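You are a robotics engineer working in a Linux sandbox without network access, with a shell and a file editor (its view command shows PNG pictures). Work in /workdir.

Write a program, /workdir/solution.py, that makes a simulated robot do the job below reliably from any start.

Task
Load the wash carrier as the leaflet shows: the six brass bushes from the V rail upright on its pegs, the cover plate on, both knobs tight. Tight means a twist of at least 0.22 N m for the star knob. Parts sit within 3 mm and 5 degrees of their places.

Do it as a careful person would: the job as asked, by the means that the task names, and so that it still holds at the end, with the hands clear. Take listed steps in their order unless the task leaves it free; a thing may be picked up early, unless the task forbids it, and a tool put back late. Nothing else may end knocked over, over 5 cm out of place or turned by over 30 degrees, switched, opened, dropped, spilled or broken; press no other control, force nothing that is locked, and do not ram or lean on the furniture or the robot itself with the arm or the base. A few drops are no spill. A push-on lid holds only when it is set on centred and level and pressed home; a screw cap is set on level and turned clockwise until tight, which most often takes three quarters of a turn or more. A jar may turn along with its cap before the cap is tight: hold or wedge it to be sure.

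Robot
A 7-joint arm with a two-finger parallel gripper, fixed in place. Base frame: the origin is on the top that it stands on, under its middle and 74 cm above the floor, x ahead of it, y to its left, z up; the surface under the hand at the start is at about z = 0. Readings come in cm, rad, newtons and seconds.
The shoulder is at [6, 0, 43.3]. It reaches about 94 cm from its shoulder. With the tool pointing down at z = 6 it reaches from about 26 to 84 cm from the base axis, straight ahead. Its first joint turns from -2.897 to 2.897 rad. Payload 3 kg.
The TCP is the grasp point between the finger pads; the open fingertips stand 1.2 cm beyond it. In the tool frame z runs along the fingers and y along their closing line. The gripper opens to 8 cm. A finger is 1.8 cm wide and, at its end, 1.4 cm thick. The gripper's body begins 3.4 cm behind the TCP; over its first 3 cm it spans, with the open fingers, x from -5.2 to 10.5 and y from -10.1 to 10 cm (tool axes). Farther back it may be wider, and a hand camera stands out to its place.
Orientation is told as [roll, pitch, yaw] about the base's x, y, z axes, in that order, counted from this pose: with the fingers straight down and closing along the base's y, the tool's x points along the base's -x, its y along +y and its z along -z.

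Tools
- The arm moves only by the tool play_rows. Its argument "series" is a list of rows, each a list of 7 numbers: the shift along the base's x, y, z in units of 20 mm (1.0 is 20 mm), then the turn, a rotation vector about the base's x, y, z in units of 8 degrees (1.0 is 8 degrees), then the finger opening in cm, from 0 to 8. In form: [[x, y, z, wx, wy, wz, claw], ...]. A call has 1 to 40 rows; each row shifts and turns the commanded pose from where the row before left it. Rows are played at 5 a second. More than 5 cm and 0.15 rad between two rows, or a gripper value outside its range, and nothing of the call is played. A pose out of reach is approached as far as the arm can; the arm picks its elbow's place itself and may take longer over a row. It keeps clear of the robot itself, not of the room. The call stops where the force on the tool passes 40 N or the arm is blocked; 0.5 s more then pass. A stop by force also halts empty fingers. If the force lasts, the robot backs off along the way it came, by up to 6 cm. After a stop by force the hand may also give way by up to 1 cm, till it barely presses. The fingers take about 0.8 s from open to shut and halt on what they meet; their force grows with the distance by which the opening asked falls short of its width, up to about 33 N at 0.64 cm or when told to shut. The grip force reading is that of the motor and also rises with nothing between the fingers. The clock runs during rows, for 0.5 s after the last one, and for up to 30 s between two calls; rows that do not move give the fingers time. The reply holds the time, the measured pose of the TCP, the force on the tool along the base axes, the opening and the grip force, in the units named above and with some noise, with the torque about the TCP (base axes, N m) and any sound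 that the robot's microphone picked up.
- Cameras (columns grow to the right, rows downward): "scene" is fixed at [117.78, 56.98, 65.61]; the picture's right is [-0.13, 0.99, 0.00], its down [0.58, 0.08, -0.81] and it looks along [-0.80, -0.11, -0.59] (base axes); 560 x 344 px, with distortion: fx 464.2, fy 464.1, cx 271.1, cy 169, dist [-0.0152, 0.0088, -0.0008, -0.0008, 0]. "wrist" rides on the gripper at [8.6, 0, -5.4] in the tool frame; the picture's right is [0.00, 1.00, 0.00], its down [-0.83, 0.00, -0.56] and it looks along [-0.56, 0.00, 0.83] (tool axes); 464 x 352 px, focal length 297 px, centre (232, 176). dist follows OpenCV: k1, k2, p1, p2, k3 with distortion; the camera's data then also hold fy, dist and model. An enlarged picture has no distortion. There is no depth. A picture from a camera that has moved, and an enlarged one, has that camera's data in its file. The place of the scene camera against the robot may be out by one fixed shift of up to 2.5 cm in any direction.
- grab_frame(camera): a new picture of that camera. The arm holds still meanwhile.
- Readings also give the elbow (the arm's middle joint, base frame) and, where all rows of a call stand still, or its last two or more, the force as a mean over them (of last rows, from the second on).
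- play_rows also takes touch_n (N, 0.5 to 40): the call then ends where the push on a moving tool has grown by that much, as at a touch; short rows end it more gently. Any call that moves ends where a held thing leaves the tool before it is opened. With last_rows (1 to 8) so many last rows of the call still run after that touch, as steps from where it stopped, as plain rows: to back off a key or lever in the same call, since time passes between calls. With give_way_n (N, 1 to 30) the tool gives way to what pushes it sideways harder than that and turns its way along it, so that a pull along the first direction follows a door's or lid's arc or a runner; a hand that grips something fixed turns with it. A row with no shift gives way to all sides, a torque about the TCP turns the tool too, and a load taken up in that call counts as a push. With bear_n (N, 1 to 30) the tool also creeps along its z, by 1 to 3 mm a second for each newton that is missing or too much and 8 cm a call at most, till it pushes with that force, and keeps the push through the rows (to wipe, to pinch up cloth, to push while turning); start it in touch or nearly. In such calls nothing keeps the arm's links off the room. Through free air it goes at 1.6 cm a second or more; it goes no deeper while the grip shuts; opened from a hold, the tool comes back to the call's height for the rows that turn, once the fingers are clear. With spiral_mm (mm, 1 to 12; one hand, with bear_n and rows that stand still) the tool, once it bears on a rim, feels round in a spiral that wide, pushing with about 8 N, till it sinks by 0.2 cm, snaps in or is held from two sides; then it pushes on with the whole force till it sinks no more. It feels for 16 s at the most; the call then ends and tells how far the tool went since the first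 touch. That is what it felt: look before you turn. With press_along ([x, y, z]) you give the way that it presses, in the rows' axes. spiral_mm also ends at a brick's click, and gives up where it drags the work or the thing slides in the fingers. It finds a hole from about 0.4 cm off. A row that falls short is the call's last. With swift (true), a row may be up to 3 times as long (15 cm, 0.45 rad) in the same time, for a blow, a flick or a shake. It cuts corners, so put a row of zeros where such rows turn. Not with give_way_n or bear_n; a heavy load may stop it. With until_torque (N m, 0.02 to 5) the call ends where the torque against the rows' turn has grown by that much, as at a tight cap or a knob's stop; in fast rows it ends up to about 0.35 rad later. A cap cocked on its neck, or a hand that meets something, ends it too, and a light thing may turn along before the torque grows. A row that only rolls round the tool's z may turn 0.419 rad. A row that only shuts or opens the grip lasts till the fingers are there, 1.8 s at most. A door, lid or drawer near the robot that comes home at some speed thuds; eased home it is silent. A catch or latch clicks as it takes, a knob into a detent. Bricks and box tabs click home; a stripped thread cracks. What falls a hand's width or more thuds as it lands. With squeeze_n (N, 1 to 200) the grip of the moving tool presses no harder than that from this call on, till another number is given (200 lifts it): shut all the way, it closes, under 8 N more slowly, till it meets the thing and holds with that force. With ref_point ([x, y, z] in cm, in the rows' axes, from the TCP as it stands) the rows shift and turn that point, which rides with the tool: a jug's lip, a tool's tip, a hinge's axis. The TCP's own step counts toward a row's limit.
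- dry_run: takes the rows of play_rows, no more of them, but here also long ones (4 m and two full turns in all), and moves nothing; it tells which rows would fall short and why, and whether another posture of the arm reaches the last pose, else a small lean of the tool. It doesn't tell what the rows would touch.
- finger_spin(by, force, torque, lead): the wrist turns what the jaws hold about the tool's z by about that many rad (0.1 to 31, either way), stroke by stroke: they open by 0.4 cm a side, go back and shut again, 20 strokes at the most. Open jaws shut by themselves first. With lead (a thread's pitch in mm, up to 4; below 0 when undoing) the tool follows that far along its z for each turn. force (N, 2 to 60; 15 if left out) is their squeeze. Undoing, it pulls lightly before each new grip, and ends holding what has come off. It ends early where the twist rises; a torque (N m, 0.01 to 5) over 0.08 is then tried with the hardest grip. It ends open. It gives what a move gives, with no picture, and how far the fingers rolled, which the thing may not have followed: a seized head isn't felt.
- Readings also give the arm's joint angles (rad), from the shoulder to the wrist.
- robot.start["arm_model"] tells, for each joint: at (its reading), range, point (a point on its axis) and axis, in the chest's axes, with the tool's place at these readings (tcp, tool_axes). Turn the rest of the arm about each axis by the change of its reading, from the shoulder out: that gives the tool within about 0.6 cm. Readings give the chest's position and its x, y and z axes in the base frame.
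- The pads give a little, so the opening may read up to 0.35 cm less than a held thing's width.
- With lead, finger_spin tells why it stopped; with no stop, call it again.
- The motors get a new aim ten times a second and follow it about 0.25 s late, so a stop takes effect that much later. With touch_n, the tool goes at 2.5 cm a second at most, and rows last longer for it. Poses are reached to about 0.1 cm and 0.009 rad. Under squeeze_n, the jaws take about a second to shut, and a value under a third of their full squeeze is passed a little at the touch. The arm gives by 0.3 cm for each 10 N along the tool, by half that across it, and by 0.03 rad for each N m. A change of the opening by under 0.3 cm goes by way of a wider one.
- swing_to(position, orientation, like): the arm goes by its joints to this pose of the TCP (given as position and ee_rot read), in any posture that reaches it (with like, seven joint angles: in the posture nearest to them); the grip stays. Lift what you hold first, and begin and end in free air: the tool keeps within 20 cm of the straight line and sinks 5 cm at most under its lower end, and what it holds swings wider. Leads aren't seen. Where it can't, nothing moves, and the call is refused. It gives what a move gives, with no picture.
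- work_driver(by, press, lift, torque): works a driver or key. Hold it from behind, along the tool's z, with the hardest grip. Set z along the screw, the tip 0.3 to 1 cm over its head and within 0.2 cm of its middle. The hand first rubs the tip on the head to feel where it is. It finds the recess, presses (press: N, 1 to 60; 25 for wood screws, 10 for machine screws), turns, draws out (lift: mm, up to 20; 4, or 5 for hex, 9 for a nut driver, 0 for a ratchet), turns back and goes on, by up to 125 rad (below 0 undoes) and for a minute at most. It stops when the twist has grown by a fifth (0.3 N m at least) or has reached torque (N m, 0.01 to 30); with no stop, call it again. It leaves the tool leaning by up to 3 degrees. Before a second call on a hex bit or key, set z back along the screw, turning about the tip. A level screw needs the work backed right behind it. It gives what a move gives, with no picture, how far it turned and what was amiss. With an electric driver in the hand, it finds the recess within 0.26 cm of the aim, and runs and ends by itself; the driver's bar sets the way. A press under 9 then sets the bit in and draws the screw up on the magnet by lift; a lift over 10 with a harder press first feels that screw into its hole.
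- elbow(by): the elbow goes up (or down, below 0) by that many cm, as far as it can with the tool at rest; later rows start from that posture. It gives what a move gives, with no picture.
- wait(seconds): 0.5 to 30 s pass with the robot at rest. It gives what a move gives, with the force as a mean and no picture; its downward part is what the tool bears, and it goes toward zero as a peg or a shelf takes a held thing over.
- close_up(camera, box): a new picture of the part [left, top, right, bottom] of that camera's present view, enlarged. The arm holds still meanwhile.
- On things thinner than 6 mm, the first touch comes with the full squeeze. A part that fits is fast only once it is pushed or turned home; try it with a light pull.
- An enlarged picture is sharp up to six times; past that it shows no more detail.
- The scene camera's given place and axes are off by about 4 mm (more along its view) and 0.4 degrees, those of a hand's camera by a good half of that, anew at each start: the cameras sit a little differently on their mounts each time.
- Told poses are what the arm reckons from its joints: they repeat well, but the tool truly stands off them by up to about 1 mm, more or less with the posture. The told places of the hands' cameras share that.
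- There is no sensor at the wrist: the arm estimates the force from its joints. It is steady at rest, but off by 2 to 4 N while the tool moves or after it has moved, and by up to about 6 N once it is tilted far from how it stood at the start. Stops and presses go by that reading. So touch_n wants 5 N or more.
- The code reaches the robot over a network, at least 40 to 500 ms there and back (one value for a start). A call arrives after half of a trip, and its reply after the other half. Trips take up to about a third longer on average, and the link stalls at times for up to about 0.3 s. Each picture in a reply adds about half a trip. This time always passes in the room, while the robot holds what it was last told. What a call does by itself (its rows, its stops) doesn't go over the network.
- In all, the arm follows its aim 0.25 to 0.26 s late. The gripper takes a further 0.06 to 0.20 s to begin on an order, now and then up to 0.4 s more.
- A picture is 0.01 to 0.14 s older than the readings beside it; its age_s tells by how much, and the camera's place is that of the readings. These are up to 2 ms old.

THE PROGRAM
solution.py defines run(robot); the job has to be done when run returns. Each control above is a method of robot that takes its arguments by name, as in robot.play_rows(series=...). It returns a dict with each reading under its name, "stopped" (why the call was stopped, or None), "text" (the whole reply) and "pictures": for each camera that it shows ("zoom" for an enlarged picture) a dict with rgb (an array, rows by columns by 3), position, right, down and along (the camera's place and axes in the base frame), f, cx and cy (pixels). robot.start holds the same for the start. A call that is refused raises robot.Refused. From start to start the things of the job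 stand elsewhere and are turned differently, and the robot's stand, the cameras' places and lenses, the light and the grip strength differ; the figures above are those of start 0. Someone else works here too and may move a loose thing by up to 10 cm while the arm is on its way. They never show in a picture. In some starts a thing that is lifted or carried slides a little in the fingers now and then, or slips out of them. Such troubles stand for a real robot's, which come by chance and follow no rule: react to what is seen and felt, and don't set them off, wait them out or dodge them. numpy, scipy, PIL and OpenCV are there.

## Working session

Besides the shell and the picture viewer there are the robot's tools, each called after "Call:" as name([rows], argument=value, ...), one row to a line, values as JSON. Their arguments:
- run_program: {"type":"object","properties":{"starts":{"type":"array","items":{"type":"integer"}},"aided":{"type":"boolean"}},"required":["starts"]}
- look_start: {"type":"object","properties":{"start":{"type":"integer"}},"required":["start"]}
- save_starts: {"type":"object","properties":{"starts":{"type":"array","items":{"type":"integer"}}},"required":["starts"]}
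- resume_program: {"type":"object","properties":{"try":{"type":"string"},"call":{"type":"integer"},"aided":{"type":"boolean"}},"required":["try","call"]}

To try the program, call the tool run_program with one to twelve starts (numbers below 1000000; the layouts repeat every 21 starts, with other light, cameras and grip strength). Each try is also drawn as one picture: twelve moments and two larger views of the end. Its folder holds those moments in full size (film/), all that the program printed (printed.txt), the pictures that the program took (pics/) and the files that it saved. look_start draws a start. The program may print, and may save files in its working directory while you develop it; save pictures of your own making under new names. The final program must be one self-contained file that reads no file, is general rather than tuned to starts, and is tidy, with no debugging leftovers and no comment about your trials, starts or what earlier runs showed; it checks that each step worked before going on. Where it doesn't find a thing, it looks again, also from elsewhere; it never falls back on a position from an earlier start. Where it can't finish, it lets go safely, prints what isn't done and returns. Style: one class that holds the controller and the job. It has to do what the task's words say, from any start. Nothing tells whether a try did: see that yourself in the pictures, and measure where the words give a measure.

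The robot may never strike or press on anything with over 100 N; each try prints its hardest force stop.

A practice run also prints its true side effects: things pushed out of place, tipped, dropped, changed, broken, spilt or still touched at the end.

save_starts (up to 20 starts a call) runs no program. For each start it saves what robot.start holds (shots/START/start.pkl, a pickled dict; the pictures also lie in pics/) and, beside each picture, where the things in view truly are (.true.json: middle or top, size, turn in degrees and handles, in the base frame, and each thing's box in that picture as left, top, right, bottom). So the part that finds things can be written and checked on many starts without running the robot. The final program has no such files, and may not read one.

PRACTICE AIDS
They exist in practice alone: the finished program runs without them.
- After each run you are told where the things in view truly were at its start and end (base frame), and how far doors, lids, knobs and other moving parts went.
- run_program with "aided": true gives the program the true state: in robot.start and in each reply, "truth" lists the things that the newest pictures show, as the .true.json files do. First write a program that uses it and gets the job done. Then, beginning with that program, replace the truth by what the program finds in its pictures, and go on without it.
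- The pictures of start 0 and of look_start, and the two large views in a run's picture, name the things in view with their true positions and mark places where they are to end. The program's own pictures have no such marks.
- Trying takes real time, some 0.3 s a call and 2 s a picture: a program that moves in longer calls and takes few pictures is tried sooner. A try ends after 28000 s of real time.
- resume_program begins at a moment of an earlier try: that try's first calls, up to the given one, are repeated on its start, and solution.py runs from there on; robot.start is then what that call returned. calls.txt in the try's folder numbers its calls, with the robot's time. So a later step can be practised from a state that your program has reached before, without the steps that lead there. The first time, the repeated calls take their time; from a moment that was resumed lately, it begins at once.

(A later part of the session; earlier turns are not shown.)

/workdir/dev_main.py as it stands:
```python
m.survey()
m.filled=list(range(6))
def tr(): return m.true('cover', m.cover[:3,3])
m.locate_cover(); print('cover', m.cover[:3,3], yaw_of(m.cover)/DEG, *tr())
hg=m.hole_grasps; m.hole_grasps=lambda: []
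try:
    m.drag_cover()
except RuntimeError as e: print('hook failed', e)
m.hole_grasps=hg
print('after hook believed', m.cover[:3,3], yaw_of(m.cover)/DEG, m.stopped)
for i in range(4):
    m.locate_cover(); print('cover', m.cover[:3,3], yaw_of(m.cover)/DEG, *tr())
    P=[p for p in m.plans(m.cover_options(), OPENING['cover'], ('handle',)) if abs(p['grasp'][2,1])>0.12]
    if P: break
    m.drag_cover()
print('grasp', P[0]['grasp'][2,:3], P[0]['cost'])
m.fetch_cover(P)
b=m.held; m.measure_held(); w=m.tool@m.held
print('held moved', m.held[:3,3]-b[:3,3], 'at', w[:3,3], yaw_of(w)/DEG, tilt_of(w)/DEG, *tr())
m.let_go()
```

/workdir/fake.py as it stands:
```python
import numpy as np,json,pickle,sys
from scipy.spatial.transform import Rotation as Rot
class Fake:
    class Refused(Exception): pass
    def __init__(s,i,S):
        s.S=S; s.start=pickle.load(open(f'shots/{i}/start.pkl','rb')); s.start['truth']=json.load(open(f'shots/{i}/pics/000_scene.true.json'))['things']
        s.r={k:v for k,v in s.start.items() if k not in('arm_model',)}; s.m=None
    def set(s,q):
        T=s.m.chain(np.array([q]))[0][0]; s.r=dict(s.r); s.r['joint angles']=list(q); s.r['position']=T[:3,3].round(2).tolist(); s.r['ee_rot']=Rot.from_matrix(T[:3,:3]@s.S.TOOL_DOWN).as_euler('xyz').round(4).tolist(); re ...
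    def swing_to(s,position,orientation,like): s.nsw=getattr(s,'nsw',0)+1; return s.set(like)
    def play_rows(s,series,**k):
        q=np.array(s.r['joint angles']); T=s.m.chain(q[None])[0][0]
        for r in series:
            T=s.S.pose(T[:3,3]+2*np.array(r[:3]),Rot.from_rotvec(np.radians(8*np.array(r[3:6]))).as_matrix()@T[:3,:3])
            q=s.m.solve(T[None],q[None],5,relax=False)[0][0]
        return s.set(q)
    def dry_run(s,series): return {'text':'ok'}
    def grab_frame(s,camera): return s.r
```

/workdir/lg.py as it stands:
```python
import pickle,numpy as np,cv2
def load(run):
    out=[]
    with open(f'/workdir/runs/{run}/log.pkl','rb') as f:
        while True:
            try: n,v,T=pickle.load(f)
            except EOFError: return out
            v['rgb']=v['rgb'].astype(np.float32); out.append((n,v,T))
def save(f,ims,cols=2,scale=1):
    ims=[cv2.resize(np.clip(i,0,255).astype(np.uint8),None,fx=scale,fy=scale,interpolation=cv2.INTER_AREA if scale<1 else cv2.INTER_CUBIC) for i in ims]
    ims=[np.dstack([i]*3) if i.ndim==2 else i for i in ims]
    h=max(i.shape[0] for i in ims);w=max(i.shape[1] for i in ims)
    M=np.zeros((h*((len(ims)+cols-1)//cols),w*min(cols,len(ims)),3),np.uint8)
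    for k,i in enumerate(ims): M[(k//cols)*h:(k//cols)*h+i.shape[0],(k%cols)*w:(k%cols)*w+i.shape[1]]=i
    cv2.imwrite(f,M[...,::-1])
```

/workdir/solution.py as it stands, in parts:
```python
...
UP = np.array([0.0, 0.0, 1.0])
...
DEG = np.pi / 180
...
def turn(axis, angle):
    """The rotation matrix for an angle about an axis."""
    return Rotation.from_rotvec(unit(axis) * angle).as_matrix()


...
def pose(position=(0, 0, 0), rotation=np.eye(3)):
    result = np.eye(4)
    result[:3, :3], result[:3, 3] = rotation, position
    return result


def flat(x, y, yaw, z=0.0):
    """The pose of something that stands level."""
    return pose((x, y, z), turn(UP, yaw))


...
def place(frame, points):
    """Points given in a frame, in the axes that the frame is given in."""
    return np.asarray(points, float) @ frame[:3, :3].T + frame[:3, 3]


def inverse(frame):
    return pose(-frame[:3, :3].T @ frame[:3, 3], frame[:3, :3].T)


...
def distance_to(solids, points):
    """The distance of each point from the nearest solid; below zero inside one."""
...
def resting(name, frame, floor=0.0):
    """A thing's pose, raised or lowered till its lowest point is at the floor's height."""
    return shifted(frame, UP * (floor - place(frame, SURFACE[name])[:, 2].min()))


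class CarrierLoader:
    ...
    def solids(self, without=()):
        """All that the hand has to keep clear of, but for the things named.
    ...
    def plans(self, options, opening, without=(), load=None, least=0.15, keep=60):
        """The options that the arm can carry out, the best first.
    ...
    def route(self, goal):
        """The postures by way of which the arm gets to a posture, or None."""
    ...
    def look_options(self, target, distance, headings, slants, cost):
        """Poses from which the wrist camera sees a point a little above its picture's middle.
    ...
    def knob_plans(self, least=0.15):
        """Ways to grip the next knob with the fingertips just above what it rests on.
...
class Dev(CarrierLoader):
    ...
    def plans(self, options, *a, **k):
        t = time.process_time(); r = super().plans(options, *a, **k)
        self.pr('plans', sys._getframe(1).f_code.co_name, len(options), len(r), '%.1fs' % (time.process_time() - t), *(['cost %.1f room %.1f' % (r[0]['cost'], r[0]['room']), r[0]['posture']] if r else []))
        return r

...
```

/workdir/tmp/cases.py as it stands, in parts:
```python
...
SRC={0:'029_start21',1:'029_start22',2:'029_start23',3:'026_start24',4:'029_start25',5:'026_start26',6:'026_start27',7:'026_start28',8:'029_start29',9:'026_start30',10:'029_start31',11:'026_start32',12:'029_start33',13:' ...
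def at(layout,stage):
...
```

Call:
run_program(starts=[41,42,44,46,49,53,58,50], aided=true)

```text
start 41: the program ran to its end; ended at 151 s after 64 calls; force stops 0; side effects: none; picture: runs/032_start41/film.png
truly, at the start (base frame, cm): wash carrier middle [42.7, 39.4, 5.2], turned 46.0 degrees; brass bush middle [9.9, 31.1, 5.9], turned 135.0 degrees; brass bush middle [15.3, 36.5, 5.9], turned 135.0 degrees; brass bush middle [20.6, 41.9, 5.9], turned 135.0 degrees; brass bush middle [26.0, 47.2, 5.9], turned 135.0 degrees; brass bush middle [31.4, 52.6, 5.9], turned 135.0 degrees; brass bush middle [36.8, 58.0, 5.9], turned 135.0 degrees; blue cover plate middle [60.4, 64.9, 2.2], turned 157.0 degrees; star knob middle [29.3, 16.7, 1.1], turned -72.0 degrees
truly, at the end (base frame, cm): wash carrier middle [42.7, 39.4, 5.2], turned 46.0 degrees; brass bush middle [9.9, 31.1, 5.9], turned 135.0 degrees; brass bush middle [15.3, 36.5, 5.9], turned 135.0 degrees; brass bush middle [20.6, 41.9, 5.9], turned 135.0 degrees; brass bush middle [36.8, 58.0, 5.9], turned 135.0 degrees; blue cover plate middle [54.1, 61.6, 2.2], turned 140.0 degrees; star knob middle [29.3, 16.7, 1.1], turned -72.0 degrees; star knob middle [18.1, 11.5, 1.1], turned 10.0 degrees; safety goggles middle [39.2, 96.5, 3.7], turned 30.0 degrees; nail brush middle [25.1, 86.6, 1.7], turned 115.0 degrees
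cover [60.38 64.96  0.  ] 157.39604641041967 true [60.4, 64.9, 2.2] 157.0 0
after hook believed [56.   62.69  0.  ] 157.350207256861 None
cover [58.32 64.07  0.  ] 147.25677150786282 true [58.3, 64.0, 2.2] 147.0 0
cover [56.82 62.8   0.  ] 145.22230922705342 true [56.8, 62.7, 2.2] 145.0 0
cover [54.18 61.69  0.  ] 140.009393212783 true [54.2, 61.6, 2.2] 140.0 0
grasp [ 0.   -0.14 -0.99] 2.7249907928784953
held moved [ 0.01 -0.    0.04] at [42.72 39.37 13.95] -133.06015077320248 0.41467853271241484 true [42.7, 39.3, 16.1] -133.0 1

start 42: the program ran to its end; ended at 202 s after 69 calls; force stops 0; side effects: none; picture: runs/032_start42/film.png
truly, at the start (base frame, cm): wash carrier middle [42.3, 37.1, 5.2], turned 31.0 degrees; brass bush middle [9.9, 31.1, 5.9], turned 135.0 degrees; brass bush middle [15.3, 36.5, 5.9], turned 135.0 degrees; brass bush middle [20.6, 41.9, 5.9], turned 135.0 degrees; brass bush middle [26.0, 47.2, 5.9], turned 135.0 degrees; brass bush middle [31.4, 52.6, 5.9], turned 135.0 degrees; brass bush middle [36.8, 58.0, 5.9], turned 135.0 degrees; blue cover plate middle [55.2, 67.1, 2.2], turned 129.0 degrees; star knob middle [27.8, 17.9, 1.1], turned 103.0 degrees; star knob middle [21.0, 23.1, 1.1], turned 85.0 degrees
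truly, at the end (base frame, cm): wash carrier middle [42.3, 37.1, 5.2], turned 31.0 degrees; brass bush middle [15.3, 36.5, 5.9], turned 135.0 degrees; brass bush middle [36.8, 58.0, 5.9], turned 135.0 degrees; blue cover plate middle [58.8, 58.1, 2.2], turned 133.0 degrees; star knob middle [27.8, 17.9, 1.1], turned 103.0 degrees; star knob middle [21.0, 23.1, 1.1], turned 85.0 degrees; safety goggles middle [39.2, 96.5, 3.7], turned 30.0 degrees
cover [55.13 67.12  0.  ] 129.06711891914762 true [55.2, 67.1, 2.2] 129.0 0
after hook believed [56.69 62.37  0.  ] 128.98827334621612 None
cover [56.32 63.69  0.  ] 136.13320432497284 true [56.4, 63.6, 2.2] 136.0 0
cover [58.73 58.29  0.  ] 133.18278184003952 true [58.8, 58.3, 2.2] 133.0 0
grasp [ 0.   -0.14 -0.99] 2.503784546854007
held moved [0.01 0.03 0.14] at [42.21 37.   14.09] -148.24812501605737 0.3909824430544563 true [42.2, 37.0, 16.3] -149.0 1

start 44: the program ran to its end; ended at 108 s after 47 calls; force stops 0; side effects: none; picture: runs/032_start44/film.png
truly, at the start (base frame, cm): wash carrier middle [47.4, -12.6, 5.2], turned -1.0 degrees; brass bush middle [29.0, 5.0, 5.9], turned 90.0 degrees; brass bush middle [36.6, 5.0, 5.9], turned 90.0 degrees; brass bush middle [44.2, 5.0, 5.9], turned 90.0 degrees; brass bush middle [51.8, 5.0, 5.9], turned 90.0 degrees; brass bush middle [59.4, 5.0, 5.9], turned 90.0 degrees; brass bush middle [67.0, 5.0, 5.9], turned 90.0 degrees; blue cover plate middle [90.4, 0.0, 2.2], turned -129.0 degrees; star knob middle [27.4, -4.5, 1.1], turned 132.0 degrees; star knob middle [16.1, -13.1, 1.1], turned -68.0 degrees
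truly, at the end (base frame, cm): wash carrier middle [47.4, -12.6, 5.2], turned -1.0 degrees; brass bush middle [29.0, 5.0, 5.9], turned 90.0 degrees; brass bush middle [36.6, 5.0, 5.9], turned 90.0 degrees; brass bush middle [44.2, 5.0, 5.9], turned 90.0 degrees; brass bush middle [51.8, 5.0, 5.9], turned 90.0 degrees; brass bush middle [59.4, 5.0, 5.9], turned 90.0 degrees; brass bush middle [67.0, 5.0, 5.9], turned 90.0 degrees; blue cover plate middle [86.7, -0.8, 2.2], turned -124.0 degrees; star knob middle [27.4, -4.5, 1.1], turned 132.0 degrees; star knob middle [16.1, -13.1, 1.1], turned -68.0 degrees; safety goggles middle [96.0, 30.5, 3.7], turned -15.0 degrees; nail brush middle [79.0, 33.5, 1.7], turned 70.0 degrees
cover [90.57  0.01  0.  ] 51.18703609212088 true [90.4, 0.0, 2.2] -129.0 0
after hook believed [85.9  -1.17  0.  ] 51.04990543782053 None
cover [86.7  -0.76  0.  ] 56.655016160529975 true [86.5, -0.8, 2.2] -123.0 0
grasp [-0.4  -0.14 -0.9 ] 3.2160047091673576
held moved [0.03 0.02 0.04] at [ 47.58 -12.5   13.85] 178.92112095865917 0.05450212571595365 true [47.4, -12.5, 16.1] -1.0 0

start 46: the program ran to its end; ended at 123 s after 46 calls; force stops 0; side effects: none; picture: runs/032_start46/film.png
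truly, at the start (base frame, cm): wash carrier middle [25.8, -42.7, 5.2], turned -32.0 degrees; brass bush middle [24.0, -17.0, 5.9], turned 45.0 degrees; brass bush middle [29.4, -22.3, 5.9], turned 45.0 degrees; brass bush middle [34.8, -27.7, 5.9], turned 45.0 degrees; brass bush middle [40.2, -33.1, 5.9], turned 45.0 degrees; brass bush middle [45.5, -38.5, 5.9], turned 45.0 degrees; brass bush middle [50.9, -43.8, 5.9], turned 45.0 degrees; blue cover plate middle [55.5, -68.0, 2.2], turned -136.0 degrees; star knob middle [2.8, -23.9, 1.1], turned -74.0 degrees; star knob middle [9.5, -28.6, 1.1], turned 127.0 degrees; leaflet middle [51.7, -11.4, 13.3], turned -47.0 degrees
truly, at the end (base frame, cm): wash carrier middle [25.8, -42.7, 5.2], turned -32.0 degrees; brass bush middle [24.0, -17.0, 5.9], turned 45.0 degrees; brass bush middle [29.4, -22.3, 5.9], turned 45.0 degrees; brass bush middle [34.8, -27.7, 5.9], turned 45.0 degrees; brass bush middle [40.2, -33.1, 5.9], turned 45.0 degrees; brass bush middle [45.5, -38.5, 5.9], turned 45.0 degrees; brass bush middle [50.9, -43.8, 5.9], turned 45.0 degrees; blue cover plate middle [52.9, -65.0, 2.2], turned -135.0 degrees; star knob middle [2.8, -23.9, 1.1], turned -74.0 degrees; star knob middle [9.5, -28.6, 1.1], turned 127.0 degrees
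cover [ 55.44 -68.06   0.  ] 43.777783627682275 true [55.5, -68.0, 2.2] -136.0 0
after hook believed [ 52.18 -64.57   0.  ] 44.258218862452814 None
cover [ 52.87 -65.05   0.  ] 44.89533846307232 true [52.9, -65.0, 2.2] -135.0 0
grasp [ 0.21 -0.14 -0.97] 5.073532572940947
held moved [ 0.   -0.1   0.05] at [ 25.71 -42.74  13.93] -32.31233681932266 0.6230718504154292 true [25.9, -42.7, 16.1] 148.0 1

start 49: the program ran to its end; ended at 110 s after 46 calls; force stops 0; side effects: none; picture: runs/032_start49/film.png
truly, at the start (base frame, cm): wash carrier middle [48.1, -3.4, 5.2], turned 1.0 degrees; brass bush middle [29.0, 15.0, 5.9], turned 90.0 degrees; brass bush middle [36.6, 15.0, 5.9], turned 90.0 degrees; brass bush middle [44.2, 15.0, 5.9], turned 90.0 degrees; brass bush middle [51.8, 15.0, 5.9], turned 90.0 degrees; brass bush middle [59.4, 15.0, 5.9], turned 90.0 degrees; brass bush middle [67.0, 15.0, 5.9], turned 90.0 degrees; blue cover plate middle [91.2, 5.4, 2.2], turned -128.0 degrees; star knob middle [25.8, 5.1, 1.1], turned 165.0 degrees; star knob middle [27.5, -6.4, 1.1], turned 154.0 degrees; leaflet middle [49.7, 35.7, 13.3], turned -11.0 degrees
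truly, at the end (base frame, cm): wash carrier middle [48.1, -3.4, 5.2], turned 1.0 degrees; brass bush middle [29.0, 15.0, 5.9], turned 90.0 degrees; brass bush middle [36.6, 15.0, 5.9], turned 90.0 degrees; brass bush middle [44.2, 15.0, 5.9], turned 90.0 degrees; brass bush middle [51.8, 15.0, 5.9], turned 90.0 degrees; brass bush middle [59.4, 15.0, 5.9], turned 90.0 degrees; brass bush middle [67.0, 15.0, 5.9], turned 90.0 degrees; blue cover plate middle [87.5, 5.7, 2.2], turned -135.0 degrees; star knob middle [25.8, 5.1, 1.1], turned 165.0 degrees; star knob middle [27.5, -6.4, 1.1], turned 154.0 degrees; safety goggles middle [96.0, 40.5, 3.7], turned -15.0 degrees; nail brush middle [79.0, 43.5, 1.7], turned 70.0 degrees
cover [91.25  5.43  0.  ] 51.81466120432157 true [91.2, 5.4, 2.2] -128.0 0
after hook believed [86.43  6.85  0.  ] 52.069502071302864 None
cover [87.59  5.6   0.  ] 44.61501728530513 true [87.5, 5.6, 2.2] -135.0 0
grasp [-0.4  -0.14 -0.9 ] 3.3185728563384203
held moved [ 0.12 -0.03  0.09] at [48.01 -3.41 13.96] -179.33603603479511 0.3357176097156849 true [47.9, -3.4, 16.1] 1.0 0

start 53: the program ran to its end; ended at 120 s after 46 calls; force stops 0; side effects: none; picture: runs/032_start53/film.png
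truly, at the start (base frame, cm): wash carrier middle [29.3, -40.0, 5.2], turned -45.0 degrees; brass bush middle [27.6, -13.4, 5.9], turned 45.0 degrees; brass bush middle [33.0, -18.8, 5.9], turned 45.0 degrees; brass bush middle [38.3, -24.2, 5.9], turned 45.0 degrees; brass bush middle [43.7, -29.6, 5.9], turned 45.0 degrees; brass bush middle [49.1, -34.9, 5.9], turned 45.0 degrees; brass bush middle [54.4, -40.3, 5.9], turned 45.0 degrees; blue cover plate middle [65.2, -59.8, 2.2], turned -120.0 degrees; star knob middle [16.1, -18.9, 1.1], turned 20.0 degrees; star knob middle [10.3, -28.2, 1.1], turned -95.0 degrees; leaflet middle [58.6, -7.7, 13.3], turned -44.0 degrees; work gloves middle [28.5, 19.7, 1.3], turned -37.0 degrees
truly, at the end (base frame, cm): wash carrier middle [29.3, -40.0, 5.2], turned -45.0 degrees; brass bush middle [27.6, -13.4, 5.9], turned 45.0 degrees; brass bush middle [33.0, -18.8, 5.9], turned 45.0 degrees; brass bush middle [38.3, -24.2, 5.9], turned 45.0 degrees; brass bush middle [43.7, -29.6, 5.9], turned 45.0 degrees; brass bush middle [49.1, -34.9, 5.9], turned 45.0 degrees; brass bush middle [54.4, -40.3, 5.9], turned 45.0 degrees; blue cover plate middle [61.1, -57.6, 2.2], turned -121.0 degrees; star knob middle [16.1, -18.9, 1.1], turned 20.0 degrees; star knob middle [10.3, -28.2, 1.1], turned -95.0 degrees; safety goggles middle [93.0, -42.8, 3.7], turned -60.0 degrees; nail brush middle [83.1, -28.6, 1.7], turned 25.0 degrees
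cover [ 65.24 -59.85   0.  ] 60.20488046727453 true [65.2, -59.8, 2.2] -120.0 0
after hook believed [ 60.98 -57.36   0.  ] 60.01597986466179 None
cover [ 61.4  -57.74   0.  ] 58.97814189913968 true [61.4, -57.6, 2.2] -121.0 0
grasp [ 0.4  -0.14 -0.9 ] 3.876725335583244
held moved [-0.2   0.02  0.1 ] at [ 29.3  -40.25  13.99] -44.693920761080534 0.5614750246199124 true [29.2, -40.3, 16.2] 135.0 1

start 58: the program ran to its end; ended at 111 s after 46 calls; force stops 0; side effects: none; picture: runs/032_start58/film.png
truly, at the start (base frame, cm): wash carrier middle [44.5, -5.5, 5.2], turned 0.0 degrees; brass bush middle [29.0, 15.0, 5.9], turned 90.0 degrees; brass bush middle [36.6, 15.0, 5.9], turned 90.0 degrees; brass bush middle [44.2, 15.0, 5.9], turned 90.0 degrees; brass bush middle [51.8, 15.0, 5.9], turned 90.0 degrees; brass bush middle [59.4, 15.0, 5.9], turned 90.0 degrees; brass bush middle [67.0, 15.0, 5.9], turned 90.0 degrees; blue cover plate middle [84.9, 9.4, 2.2], turned 95.0 degrees; star knob middle [39.9, 8.6, 1.1], turned -131.0 degrees; star knob middle [21.1, -3.2, 1.1], turned 39.0 degrees; leaflet middle [45.9, 39.2, 13.3], turned 1.0 degrees
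truly, at the end (base frame, cm): wash carrier middle [44.5, -5.5, 5.2], turned 0.0 degrees; brass bush middle [29.0, 15.0, 5.9], turned 90.0 degrees; brass bush middle [36.6, 15.0, 5.9], turned 90.0 degrees; brass bush middle [44.2, 15.0, 5.9], turned 90.0 degrees; brass bush middle [51.8, 15.0, 5.9], turned 90.0 degrees; brass bush middle [67.0, 15.0, 5.9], turned 90.0 degrees; blue cover plate middle [83.9, 8.9, 2.2], turned 90.0 degrees; star knob middle [39.9, 8.6, 1.1], turned -131.0 degrees; star knob middle [21.1, -3.2, 1.1], turned 39.0 degrees; safety goggles middle [96.0, 40.5, 3.7], turned -15.0 degrees; nail brush middle [79.0, 43.5, 1.7], turned 70.0 degrees
cover [84.91  9.46  0.  ] 94.65362860293729 true [84.9, 9.4, 2.2] 95.0 0
after hook believed [82.09  9.23  0.  ] 94.86596723115862 None
cover [83.8   8.97  0.  ] 89.76692597199559 true [83.7, 8.9, 2.2] 90.0 0
grasp [-0.21 -0.14 -0.97] 2.7733724823743917
held moved [0.12 0.05 0.12] at [44.71 -5.56 14.04] 179.8218271177496 0.27112508630507925 true [44.6, -5.5, 16.2] 180.0 0

start 50: the program ran to its end; ended at 113 s after 46 calls; force stops 0; side effects: none; picture: runs/032_start50/film.png
truly, at the start (base frame, cm): wash carrier middle [21.2, -49.1, 5.2], turned -50.0 degrees; brass bush middle [20.5, -20.5, 5.9], turned 45.0 degrees; brass bush middle [25.9, -25.9, 5.9], turned 45.0 degrees; brass bush middle [31.3, -31.3, 5.9], turned 45.0 degrees; brass bush middle [36.6, -36.6, 5.9], turned 45.0 degrees; brass bush middle [42.0, -42.0, 5.9], turned 45.0 degrees; brass bush middle [47.4, -47.4, 5.9], turned 45.0 degrees; blue cover plate middle [45.1, -73.8, 2.2], turned -49.0 degrees; star knob middle [5.2, -32.9, 1.1], turned 40.0 degrees; star knob middle [-2.5, -23.1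, 1.1], turned 162.0 degrees
truly, at the end (base frame, cm): wash carrier middle [21.2, -49.1, 5.2], turned -50.0 degrees; brass bush middle [20.5, -20.5, 5.9], turned 45.0 degrees; brass bush middle [25.9, -25.9, 5.9], turned 45.0 degrees; brass bush middle [42.0, -42.0, 5.9], turned 45.0 degrees; brass bush middle [47.4, -47.4, 5.9], turned 45.0 degrees; blue cover plate middle [45.5, -72.9, 2.2], turned -52.0 degrees; star knob middle [5.2, -32.9, 1.1], turned 40.0 degrees; star knob middle [-2.5, -23.1, 1.1], turned 162.0 degrees; safety goggles middle [85.9, -49.9, 3.7], turned -60.0 degrees
cover [ 45.14 -73.75   0.  ] 131.30360210928217 true [45.1, -73.8, 2.2] -49.0 0
after hook believed [ 46.14 -71.67   0.  ] 131.37475157096662 None
cover [ 45.45 -72.85   0.  ] 128.51855919468454 true [45.4, -72.9, 2.2] -52.0 0
grasp [ 0.4   0.14 -0.9 ] 4.095146081717316
held moved [-0.06 -0.01  0.14] at [ 21.22 -49.14  14.01] -50.46366352821413 0.7443981979800537 true [21.2, -49.1, 16.2] 129.0 1
```

```bash
cd /workdir && echo "m.work()" > dev_main.py && cat > tmp/kcov.py <<'E'
from cases import *
part=int(sys.argv[1]); rng=np.random.default_rng(part); N=int(sys.argv[2])
for layout in list(SRC)[part::2]:
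    m=at(layout,'put_knob_on'); K=list(m.knobs); j0,t0=m.joints,m.tool; m.opening=5.6
    if len(m.clutter)>4: m.clutter=[c for c in m.clutter if np.linalg.norm(c[0][:2,3])>70]
    m.knobs=[]; S=m.solids(('table',)); m.knobs_on=[0,1]
    for k in K:
      for i in range(N):
        tilted=i%3==2
        for _ in range(200):
            r,a=rng.uniform(0,4) if tilted else rng.uniform(4,10),rng.uniform(0,7)
            p=k[:3,3]*(1,1,0)+[r*np.cos(a),r*np.sin(a),0]
            uv=place(inverse(m.rail),p)
            if distance_to(S,(p+UP*1)[None])[0]>2.2 and abs(uv[0])<58 and uv[1]>-29.5: break
        h=rng.uniform(0,7)
        m.knobs=[resting('knob',flat(*p[:2],h)@pose(rotation=turn((0,1,0),tilted*42*DEG))@flat(0,0,0,-1.3))]
        m.joints,m.tool=j0,t0
        L=[]
        for d in (24,34):
            L=L or [q for q in m.plans(m.look_options(p+UP*1.5,d,np.arange(8)*np.pi/4,np.array([0,15,30,42])*DEG,0),5.6,load=m.load,least=2.0)[:3] if m.route(q['posture'])]
        if L: m.joints,m.tool=L[0]['posture'],L[0]['poses'][0]
        P=m.knob_plans(); R=next((i for i,q in enumerate(P[:12]) if m.route(q['posture'])),None)
        print(layout,'ok ' if R is not None and L else 'BAD','tilt' if tilted else 'up  ',p[:2].round(1),'uv',uv[:2].round(),'car',place(inverse(m.carrier),p)[:2].round(),'look',len(L),'plans',len(P),R,*(['%.1f'%P[0]['cost']] if P else []),flush=True)
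E
mkdir -p tmp/snap && cp solution.py off.py fake.py lg.py tmp/snap/; for p in 0 1; do OMP_NUM_THREADS=1 nohup nice python tmp/kcov.py $p 9 > tmp/kcov$p.txt 2>&1 & done; sleep 20; cat tmp/kcov?.txt
```

```text
0 BAD up   [18.6 30.4] uv [-13.  -7.] car [-24.   6.] look 3 plans 0 None
0 ok  up   [24.4 20.7] uv [-16. -18.] car [-24.  -5.] look 3 plans 60 0 3.4
0 ok  tilt [21.9 20.8] uv [-18. -16.] car [-26.  -4.] look 3 plans 56 0 6.1
1 ok  up   [ 16.1 -18.9] uv [-23.  -7.] car [-23.  11.] look 3 plans 38 0 5.6
1 ok  up   [  3.9 -13.6] uv [-36. -12.] car [-36.   6.] look 1 plans 17 0 5.5
1 ok  tilt [  6.3 -20.6] uv [-29. -15.] car [-29.   3.] look 3 plans 58 0 0.6
```

Call:
run_program(starts=[41,42,45,53,54,55,56,57,58,59,60,61], aided=true)

```text
start 41: the program ran to its end; ended at 1068 s after 387 calls; force stops 0; side effects: none; picture: runs/033_start41/film.png
truly, at the start (base frame, cm): wash carrier middle [42.7, 39.4, 5.2], turned 46.0 degrees; brass bush middle [9.9, 31.1, 5.9], turned 135.0 degrees; brass bush middle [15.3, 36.5, 5.9], turned 135.0 degrees; brass bush middle [20.6, 41.9, 5.9], turned 135.0 degrees; brass bush middle [26.0, 47.2, 5.9], turned 135.0 degrees; brass bush middle [31.4, 52.6, 5.9], turned 135.0 degrees; brass bush middle [36.8, 58.0, 5.9], turned 135.0 degrees; blue cover plate middle [60.4, 64.9, 2.2], turned 157.0 degrees; star knob middle [29.3, 16.7, 1.1], turned -72.0 degrees
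truly, at the end (base frame, cm): wash carrier middle [42.7, 39.4, 5.2], turned 46.0 degrees; brass bush middle [51.8, 42.6, 4.8], turned 92.0 degrees; brass bush middle [45.8, 36.5, 4.8], turned -178.0 degrees; brass bush middle [39.9, 30.2, 4.8], turned 136.0 degrees; brass bush middle [45.5, 48.5, 4.8], turned -174.0 degrees; brass bush middle [39.6, 42.4, 4.8], turned -178.0 degrees; brass bush middle [33.6, 36.1, 4.8], turned 137.0 degrees; blue cover plate middle [42.7, 39.3, 10.3], turned -133.0 degrees; star knob middle [52.2, 49.4, 9.8], turned 171.0 degrees; star knob middle [33.2, 29.4, 9.8], turned 2.0 degrees
Done: the bushes stand on their pegs, the cover is on and both knobs are tight.

start 42: the program ran to its end; ended at 1187 s after 417 calls; force stops 0; side effects: none; picture: runs/033_start42/film.png
truly, at the start (base frame, cm): wash carrier middle [42.3, 37.1, 5.2], turned 31.0 degrees; brass bush middle [9.9, 31.1, 5.9], turned 135.0 degrees; brass bush middle [15.3, 36.5, 5.9], turned 135.0 degrees; brass bush middle [20.6, 41.9, 5.9], turned 135.0 degrees; brass bush middle [26.0, 47.2, 5.9], turned 135.0 degrees; brass bush middle [31.4, 52.6, 5.9], turned 135.0 degrees; brass bush middle [36.8, 58.0, 5.9], turned 135.0 degrees; blue cover plate middle [55.2, 67.1, 2.2], turned 129.0 degrees; star knob middle [27.8, 17.9, 1.1], turned 103.0 degrees; star knob middle [21.0, 23.1, 1.1], turned 85.0 degrees
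truly, at the end (base frame, cm): wash carrier middle [42.3, 37.0, 5.2], turned 31.0 degrees; brass bush middle [51.9, 37.8, 4.8], turned -103.0 degrees; brass bush middle [44.4, 33.4, 4.8], turned 167.0 degrees; brass bush middle [37.1, 28.9, 4.8], turned 128.0 degrees; brass bush middle [47.4, 45.1, 4.8], turned 167.0 degrees; brass bush middle [40.1, 40.7, 4.8], turned 167.0 degrees; brass bush middle [32.7, 36.4, 4.8], turned 121.0 degrees; blue cover plate middle [42.2, 37.0, 10.3], turned -149.0 degrees; star knob middle [54.1, 44.2, 9.8], turned -30.0 degrees; star knob middle [30.5, 29.9, 9.8], turned 97.0 degrees
Done: the bushes stand on their pegs, the cover is on and both knobs are tight.

start 45: the program ran to its end; ended at 1089 s after 425 calls; force stops 0; side effects: none; picture: runs/033_start45/film.png
truly, at the start (base frame, cm): wash carrier middle [47.0, -12.0, 5.2], turned 2.0 degrees; brass bush middle [29.0, 5.0, 5.9], turned 90.0 degrees; brass bush middle [36.6, 5.0, 5.9], turned 90.0 degrees; brass bush middle [44.2, 5.0, 5.9], turned 90.0 degrees; brass bush middle [51.8, 5.0, 5.9], turned 90.0 degrees; brass bush middle [59.4, 5.0, 5.9], turned 90.0 degrees; brass bush middle [67.0, 5.0, 5.9], turned 90.0 degrees; blue cover plate middle [87.9, -15.8, 2.2], turned -178.0 degrees; star knob middle [21.7, -15.2, 1.1], turned 77.0 degrees; star knob middle [22.6, -9.2, 1.1], turned -5.0 degrees; leaflet middle [48.7, 27.4, 13.3], turned -6.0 degrees
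truly, at the end (base frame, cm): wash carrier middle [47.0, -12.0, 5.2], turned 2.0 degrees; brass bush middle [55.8, -15.9, 4.8], turned 47.0 degrees; brass bush middle [47.1, -16.2, 4.8], turned 53.0 degrees; brass bush middle [38.6, -16.5, 4.8], turned 98.0 degrees; brass bush middle [55.4, -7.4, 4.8], turned 137.0 degrees; brass bush middle [46.9, -7.7, 4.8], turned 47.0 degrees; brass bush middle [38.3, -8.0, 4.8], turned 92.0 degrees; blue cover plate middle [47.1, -12.0, 10.3], turned 2.0 degrees; star knob middle [60.8, -11.5, 9.8], turned 57.0 degrees; star knob middle [33.2, -12.5, 9.8], turned -100.0 degrees
Done: the bushes stand on their pegs, the cover is on and both knobs are tight.

start 53: the program ran to its end; ended at 1336 s after 504 calls; force stops 0; side effects: none; picture: runs/033_start53/film.png
truly, at the start (base frame, cm): wash carrier middle [29.3, -40.0, 5.2], turned -45.0 degrees; brass bush middle [27.6, -13.4, 5.9], turned 45.0 degrees; brass bush middle [33.0, -18.8, 5.9], turned 45.0 degrees; brass bush middle [38.3, -24.2, 5.9], turned 45.0 degrees; brass bush middle [43.7, -29.6, 5.9], turned 45.0 degrees; brass bush middle [49.1, -34.9, 5.9], turned 45.0 degrees; brass bush middle [54.4, -40.3, 5.9], turned 45.0 degrees; blue cover plate middle [65.2, -59.8, 2.2], turned -120.0 degrees; star knob middle [16.1, -18.9, 1.1], turned 20.0 degrees; star knob middle [10.3, -28.2, 1.1], turned -95.0 degrees; leaflet middle [58.6, -7.7, 13.3], turned -44.0 degrees; work gloves middle [28.5, 19.7, 1.3], turned -37.0 degrees
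truly, at the end (base frame, cm): wash carrier middle [29.3, -40.0, 5.2], turned -45.0 degrees; brass bush middle [32.2, -49.1, 4.8], turned 180.0 degrees; brass bush middle [26.2, -43.1, 4.8], turned -90.0 degrees; brass bush middle [20.1, -37.0, 4.8], turned -135.0 degrees; brass bush middle [38.4, -43.2, 4.8], turned -90.0 degrees; brass bush middle [32.4, -37.0, 4.8], turned -90.0 degrees; brass bush middle [26.3, -31.0, 4.8], turned -135.0 degrees; blue cover plate middle [29.3, -40.0, 10.3], turned 135.0 degrees; star knob middle [19.5, -30.2, 9.8], turned 75.0 degrees; star knob middle [39.0, -49.8, 9.8], turned -106.0 degrees
Setback: the cover is not where it was.
Setback: the cover slipped out of the fingers.
Setback: the knob slipped out of the fingers.
Setback: the knob slipped out of the fingers.
Done: the bushes stand on their pegs, the cover is on and both knobs are tight.

start 54: the program ran to its end; ended at 1068 s after 397 calls; force stops 0; side effects: none; picture: runs/033_start54/film.png
truly, at the start (base frame, cm): wash carrier middle [51.1, -15.1, 5.2], turned -5.0 degrees; brass bush middle [29.0, 5.0, 5.9], turned 90.0 degrees; brass bush middle [36.6, 5.0, 5.9], turned 90.0 degrees; brass bush middle [44.2, 5.0, 5.9], turned 90.0 degrees; brass bush middle [51.8, 5.0, 5.9], turned 90.0 degrees; brass bush middle [59.4, 5.0, 5.9], turned 90.0 degrees; brass bush middle [67.0, 5.0, 5.9], turned 90.0 degrees; blue cover plate middle [87.2, -6.6, 2.2], turned 104.0 degrees; star knob middle [25.6, -9.2, 1.1], turned -151.0 degrees; star knob middle [17.9, -5.6, 1.1], turned 4.0 degrees
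truly, at the end (base frame, cm): wash carrier middle [51.1, -15.0, 5.2], turned -5.0 degrees; brass bush middle [59.2, -20.1, 4.8], turned -141.0 degrees; brass bush middle [50.8, -19.4, 4.8], turned -50.0 degrees; brass bush middle [42.2, -18.6, 4.8], turned -95.0 degrees; brass bush middle [60.0, -11.6, 4.8], turned -50.0 degrees; brass bush middle [51.4, -10.8, 4.8], turned -50.0 degrees; brass bush middle [42.9, -10.1, 4.8], turned -95.0 degrees; blue cover plate middle [51.2, -15.0, 10.3], turned -5.0 degrees; star knob middle [37.3, -13.8, 9.8], turned -146.0 degrees; star knob middle [64.8, -16.3, 9.8], turned -12.0 degrees
Done: the bushes stand on their pegs, the cover is on and both knobs are tight.

start 55: the program ran to its end; ended at 1043 s after 386 calls; force stops 0; side effects: none; picture: runs/033_start55/film.png
truly, at the start (base frame, cm): wash carrier middle [29.1, -39.4, 5.2], turned -33.0 degrees; brass bush middle [27.6, -13.4, 5.9], turned 45.0 degrees; brass bush middle [33.0, -18.8, 5.9], turned 45.0 degrees; brass bush middle [38.3, -24.2, 5.9], turned 45.0 degrees; brass bush middle [43.7, -29.6, 5.9], turned 45.0 degrees; brass bush middle [49.1, -34.9, 5.9], turned 45.0 degrees; brass bush middle [54.4, -40.3, 5.9], turned 45.0 degrees; blue cover plate middle [62.7, -62.6, 2.2], turned 37.0 degrees; star knob middle [27.6, -0.2, 1.1], turned 60.0 degrees; star knob middle [8.8, -25.0, 1.1], turned -141.0 degrees; leaflet middle [60.0, -10.3, 13.3], turned -49.0 degrees
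truly, at the end (base frame, cm): wash carrier middle [29.1, -39.4, 5.2], turned -33.0 degrees; brass bush middle [34.1, -47.6, 4.8], turned 13.0 degrees; brass bush middle [26.8, -43.0, 4.8], turned 12.0 degrees; brass bush middle [19.5, -38.3, 4.8], turned 64.0 degrees; brass bush middle [38.6, -40.4, 4.8], turned 147.0 degrees; brass bush middle [31.4, -35.7, 4.8], turned 13.0 degrees; brass bush middle [24.2, -31.1, 4.8], turned 13.0 degrees; blue cover plate middle [29.1, -39.4, 10.3], turned -33.0 degrees; star knob middle [17.5, -31.9, 9.8], turned 0.0 degrees; star knob middle [40.7, -46.9, 9.8], turned 133.0 degrees
Done: the bushes stand on their pegs, the cover is on and both knobs are tight.

start 56: the program ran to its end; ended at 975 s after 384 calls; force stops 0; side effects: none; picture: runs/033_start56/film.png
truly, at the start (base frame, cm): wash carrier middle [52.7, -3.0, 5.2], turned 3.0 degrees; brass bush middle [29.0, 15.0, 5.9], turned 90.0 degrees; brass bush middle [36.6, 15.0, 5.9], turned 90.0 degrees; brass bush middle [44.2, 15.0, 5.9], turned 90.0 degrees; brass bush middle [51.8, 15.0, 5.9], turned 90.0 degrees; brass bush middle [59.4, 15.0, 5.9], turned 90.0 degrees; brass bush middle [67.0, 15.0, 5.9], turned 90.0 degrees; blue cover plate middle [90.3, 7.2, 2.2], turned 126.0 degrees; star knob middle [27.4, 3.5, 1.1], turned -2.0 degrees; star knob middle [22.2, -6.5, 1.1], turned -39.0 degrees; leaflet middle [49.4, 35.2, 13.3], turned 3.0 degrees; nail brush middle [79.0, 43.5, 1.7], turned 70.0 degrees
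truly, at the end (base frame, cm): wash carrier middle [52.7, -3.0, 5.2], turned 3.0 degrees; brass bush middle [61.5, -6.8, 4.8], turned -132.0 degrees; brass bush middle [53.0, -7.3, 4.8], turned -132.0 degrees; brass bush middle [44.3, -7.8, 4.8], turned -87.0 degrees; brass bush middle [61.1, 1.7, 4.8], turned -42.0 degrees; brass bush middle [52.6, 1.3, 4.8], turned -132.0 degrees; brass bush middle [43.9, 0.8, 4.8], turned -86.0 degrees; blue cover plate middle [52.7, -3.0, 10.3], turned 3.0 degrees; star knob middle [66.5, -2.2, 9.8], turned 8.0 degrees; star knob middle [38.9, -3.8, 9.8], turned -35.0 degrees; leaflet middle [49.4, 35.2, 13.3], turned 3.0 degrees
Done: the bushes stand on their pegs, the cover is on and both knobs are tight.

start 57: the program ran to its end; ended at 1266 s after 432 calls; force stops 0; side effects: none; picture: runs/033_start57/film.png
truly, at the start (base frame, cm): wash carrier middle [55.0, -1.1, 5.2], turned 171.0 degrees; brass bush middle [29.0, 15.0, 5.9], turned 90.0 degrees; brass bush middle [36.6, 15.0, 5.9], turned 90.0 degrees; brass bush middle [44.2, 15.0, 5.9], turned 90.0 degrees; brass bush middle [51.8, 15.0, 5.9], turned 90.0 degrees; brass bush middle [59.4, 15.0, 5.9], turned 90.0 degrees; brass bush middle [67.0, 15.0, 5.9], turned 90.0 degrees; blue cover plate middle [90.8, 8.7, 2.2], turned -151.0 degrees; star knob middle [29.9, -4.4, 1.1], turned -76.0 degrees; star knob middle [19.1, -0.8, 1.1], turned -96.0 degrees; leaflet middle [46.0, 31.7, 13.3], turned 1.0 degrees; work gloves middle [6.2, 39.1, 1.3], turned 8.0 degrees
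truly, at the end (base frame, cm): wash carrier middle [55.0, -1.1, 5.2], turned 171.0 degrees; brass bush middle [62.8, -6.8, 4.8], turned -144.0 degrees; brass bush middle [54.3, -5.2, 4.8], turned 125.0 degrees; brass bush middle [45.8, -3.8, 4.8], turned 86.0 degrees; brass bush middle [64.2, 1.8, 4.8], turned 132.0 degrees; brass bush middle [55.8, 3.1, 4.8], turned 126.0 degrees; brass bush middle [47.3, 4.6, 4.8], turned 81.0 degrees; blue cover plate middle [55.0, -1.0, 10.3], turned -10.0 degrees; star knob middle [68.6, -3.3, 9.8], turned 153.0 degrees; star knob middle [41.4, 1.2, 9.8], turned -35.0 degrees; leaflet middle [46.0, 31.7, 13.3], turned 1.0 degrees
Setback: the cover does not lie on the bushes.
Done: the bushes stand on their pegs, the cover is on and both knobs are tight.

start 58: the program ran to its end; ended at 1226 s after 488 calls; force stops 0; side effects: none; picture: runs/033_start58/film.png
truly, at the start (base frame, cm): wash carrier middle [44.5, -5.5, 5.2], turned 0.0 degrees; brass bush middle [29.0, 15.0, 5.9], turned 90.0 degrees; brass bush middle [36.6, 15.0, 5.9], turned 90.0 degrees; brass bush middle [44.2, 15.0, 5.9], turned 90.0 degrees; brass bush middle [51.8, 15.0, 5.9], turned 90.0 degrees; brass bush middle [59.4, 15.0, 5.9], turned 90.0 degrees; brass bush middle [67.0, 15.0, 5.9], turned 90.0 degrees; blue cover plate middle [84.9, 9.4, 2.2], turned 95.0 degrees; star knob middle [39.9, 8.6, 1.1], turned -131.0 degrees; star knob middle [21.1, -3.2, 1.1], turned 39.0 degrees; leaflet middle [45.9, 39.2, 13.3], turned 1.0 degrees
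truly, at the end (base frame, cm): wash carrier middle [44.5, -5.6, 5.2], turned 0.0 degrees; brass bush middle [53.1, -9.7, 4.8], turned -135.0 degrees; brass bush middle [44.5, -9.8, 4.8], turned -135.0 degrees; brass bush middle [35.9, -9.9, 4.8], turned -89.0 degrees; brass bush middle [53.1, -1.2, 4.8], turned -45.0 degrees; brass bush middle [44.5, -1.3, 4.8], turned -135.0 degrees; brass bush middle [35.8, -1.3, 4.8], turned 45.0 degrees; blue cover plate middle [44.5, -5.6, 10.3], turned -180.0 degrees; star knob middle [58.3, -5.5, 9.8], turned 149.0 degrees; star knob middle [30.7, -5.6, 9.8], turned 103.0 degrees
Setback: the stud is out of reach.
Done: the bushes stand on their pegs, the cover is on and both knobs are tight.

start 59: the program ran to its end; ended at 1003 s after 390 calls; force stops 0; side effects: none; picture: runs/033_start59/film.png
truly, at the start (base frame, cm): wash carrier middle [33.9, -40.0, 5.2], turned -39.0 degrees; brass bush middle [31.1, -9.9, 5.9], turned 45.0 degrees; brass bush middle [36.5, -15.3, 5.9], turned 45.0 degrees; brass bush middle [41.9, -20.6, 5.9], turned 45.0 degrees; brass bush middle [47.2, -26.0, 5.9], turned 45.0 degrees; brass bush middle [52.6, -31.4, 5.9], turned 45.0 degrees; brass bush middle [58.0, -36.8, 5.9], turned 45.0 degrees; blue cover plate middle [68.6, -55.1, 2.2], turned -171.0 degrees; star knob middle [28.9, 0.4, 1.1], turned -155.0 degrees; star knob middle [20.6, -19.1, 1.1], turned -60.0 degrees; leaflet middle [61.2, -7.5, 13.3], turned -42.0 degrees; work gloves middle [32.0, 23.2, 1.3], turned -37.0 degrees
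truly, at the end (base frame, cm): wash carrier middle [33.9, -40.0, 5.2], turned -39.0 degrees; brass bush middle [37.9, -48.8, 4.8], turned 6.0 degrees; brass bush middle [31.2, -43.5, 4.8], turned 7.0 degrees; brass bush middle [24.6, -38.0, 4.8], turned 51.0 degrees; brass bush middle [43.3, -42.1, 4.8], turned 96.0 degrees; brass bush middle [36.6, -36.7, 4.8], turned 6.0 degrees; brass bush middle [29.9, -31.4, 4.8], turned 6.0 degrees; blue cover plate middle [33.9, -40.1, 10.3], turned -39.0 degrees; star knob middle [23.1, -31.4, 9.8], turned 132.0 degrees; star knob middle [44.6, -48.6, 9.8], turned -82.0 degrees; leaflet middle [61.2, -7.5, 13.3], turned -42.0 degrees
Done: the bushes stand on their pegs, the cover is on and both knobs are tight.

start 60: the program ran to its end; ended at 1071 s after 383 calls; force stops 0; side effects: none; picture: runs/033_start60/film.png
truly, at the start (base frame, cm): wash carrier middle [46.7, -11.5, 5.2], turned 6.0 degrees; brass bush middle [29.0, 5.0, 5.9], turned 90.0 degrees; brass bush middle [36.6, 5.0, 5.9], turned 90.0 degrees; brass bush middle [44.2, 5.0, 5.9], turned 90.0 degrees; brass bush middle [51.8, 5.0, 5.9], turned 90.0 degrees; brass bush middle [59.4, 5.0, 5.9], turned 90.0 degrees; brass bush middle [67.0, 5.0, 5.9], turned 90.0 degrees; blue cover plate middle [82.9, -12.2, 2.2], turned 21.0 degrees; star knob middle [26.5, -9.4, 1.1], turned 14.0 degrees; star knob middle [23.5, -21.6, 1.1], turned -134.0 degrees
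truly, at the end (base frame, cm): wash carrier middle [46.7, -11.5, 5.2], turned 6.0 degrees; brass bush middle [55.7, -14.9, 4.8], turned 51.0 degrees; brass bush middle [47.1, -15.8, 4.8], turned 51.0 degrees; brass bush middle [38.5, -16.6, 4.8], turned 100.0 degrees; brass bush middle [54.8, -6.4, 4.8], turned 140.0 degrees; brass bush middle [46.2, -7.2, 4.8], turned 51.0 degrees; brass bush middle [37.7, -8.1, 4.8], turned 96.0 degrees; blue cover plate middle [46.6, -11.6, 10.3], turned -175.0 degrees; star knob middle [60.4, -10.2, 9.8], turned -65.0 degrees; star knob middle [32.9, -12.9, 9.8], turned -82.0 degrees; leaflet middle [49.8, 23.4, 13.3], turned -3.0 degrees
Done: the bushes stand on their pegs, the cover is on and both knobs are tight.

start 61: the program ran to its end; ended at 1078 s after 424 calls; force stops 0; side effects: none; picture: runs/033_start61/film.png
truly, at the start (base frame, cm): wash carrier middle [44.9, -1.8, 5.2], turned -163.0 degrees; brass bush middle [29.0, 15.0, 5.9], turned 90.0 degrees; brass bush middle [36.6, 15.0, 5.9], turned 90.0 degrees; brass bush middle [44.2, 15.0, 5.9], turned 90.0 degrees; brass bush middle [51.8, 15.0, 5.9], turned 90.0 degrees; brass bush middle [59.4, 15.0, 5.9], turned 90.0 degrees; brass bush middle [67.0, 15.0, 5.9], turned 90.0 degrees; blue cover plate middle [89.9, 2.1, 2.2], turned 156.0 degrees; star knob middle [16.4, 10.0, 1.1], turned 16.0 degrees
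truly, at the end (base frame, cm): wash carrier middle [44.9, -1.8, 5.2], turned -163.0 degrees; brass bush middle [54.3, -3.4, 4.8], turned -118.0 degrees; brass bush middle [46.2, -5.9, 4.8], turned -118.0 degrees; brass bush middle [38.0, -8.4, 4.8], turned -72.0 degrees; brass bush middle [51.8, 4.8, 4.8], turned -28.0 degrees; brass bush middle [43.6, 2.4, 4.8], turned -117.0 degrees; brass bush middle [35.4, -0.3, 4.8], turned -72.0 degrees; blue cover plate middle [44.8, -1.7, 10.3], turned 17.0 degrees; star knob middle [58.1, 2.4, 9.8], turned 115.0 degrees; star knob middle [31.7, -5.9, 9.8], turned 145.0 degrees
Done: the bushes stand on their pegs, the cover is on and both knobs are tight.
```

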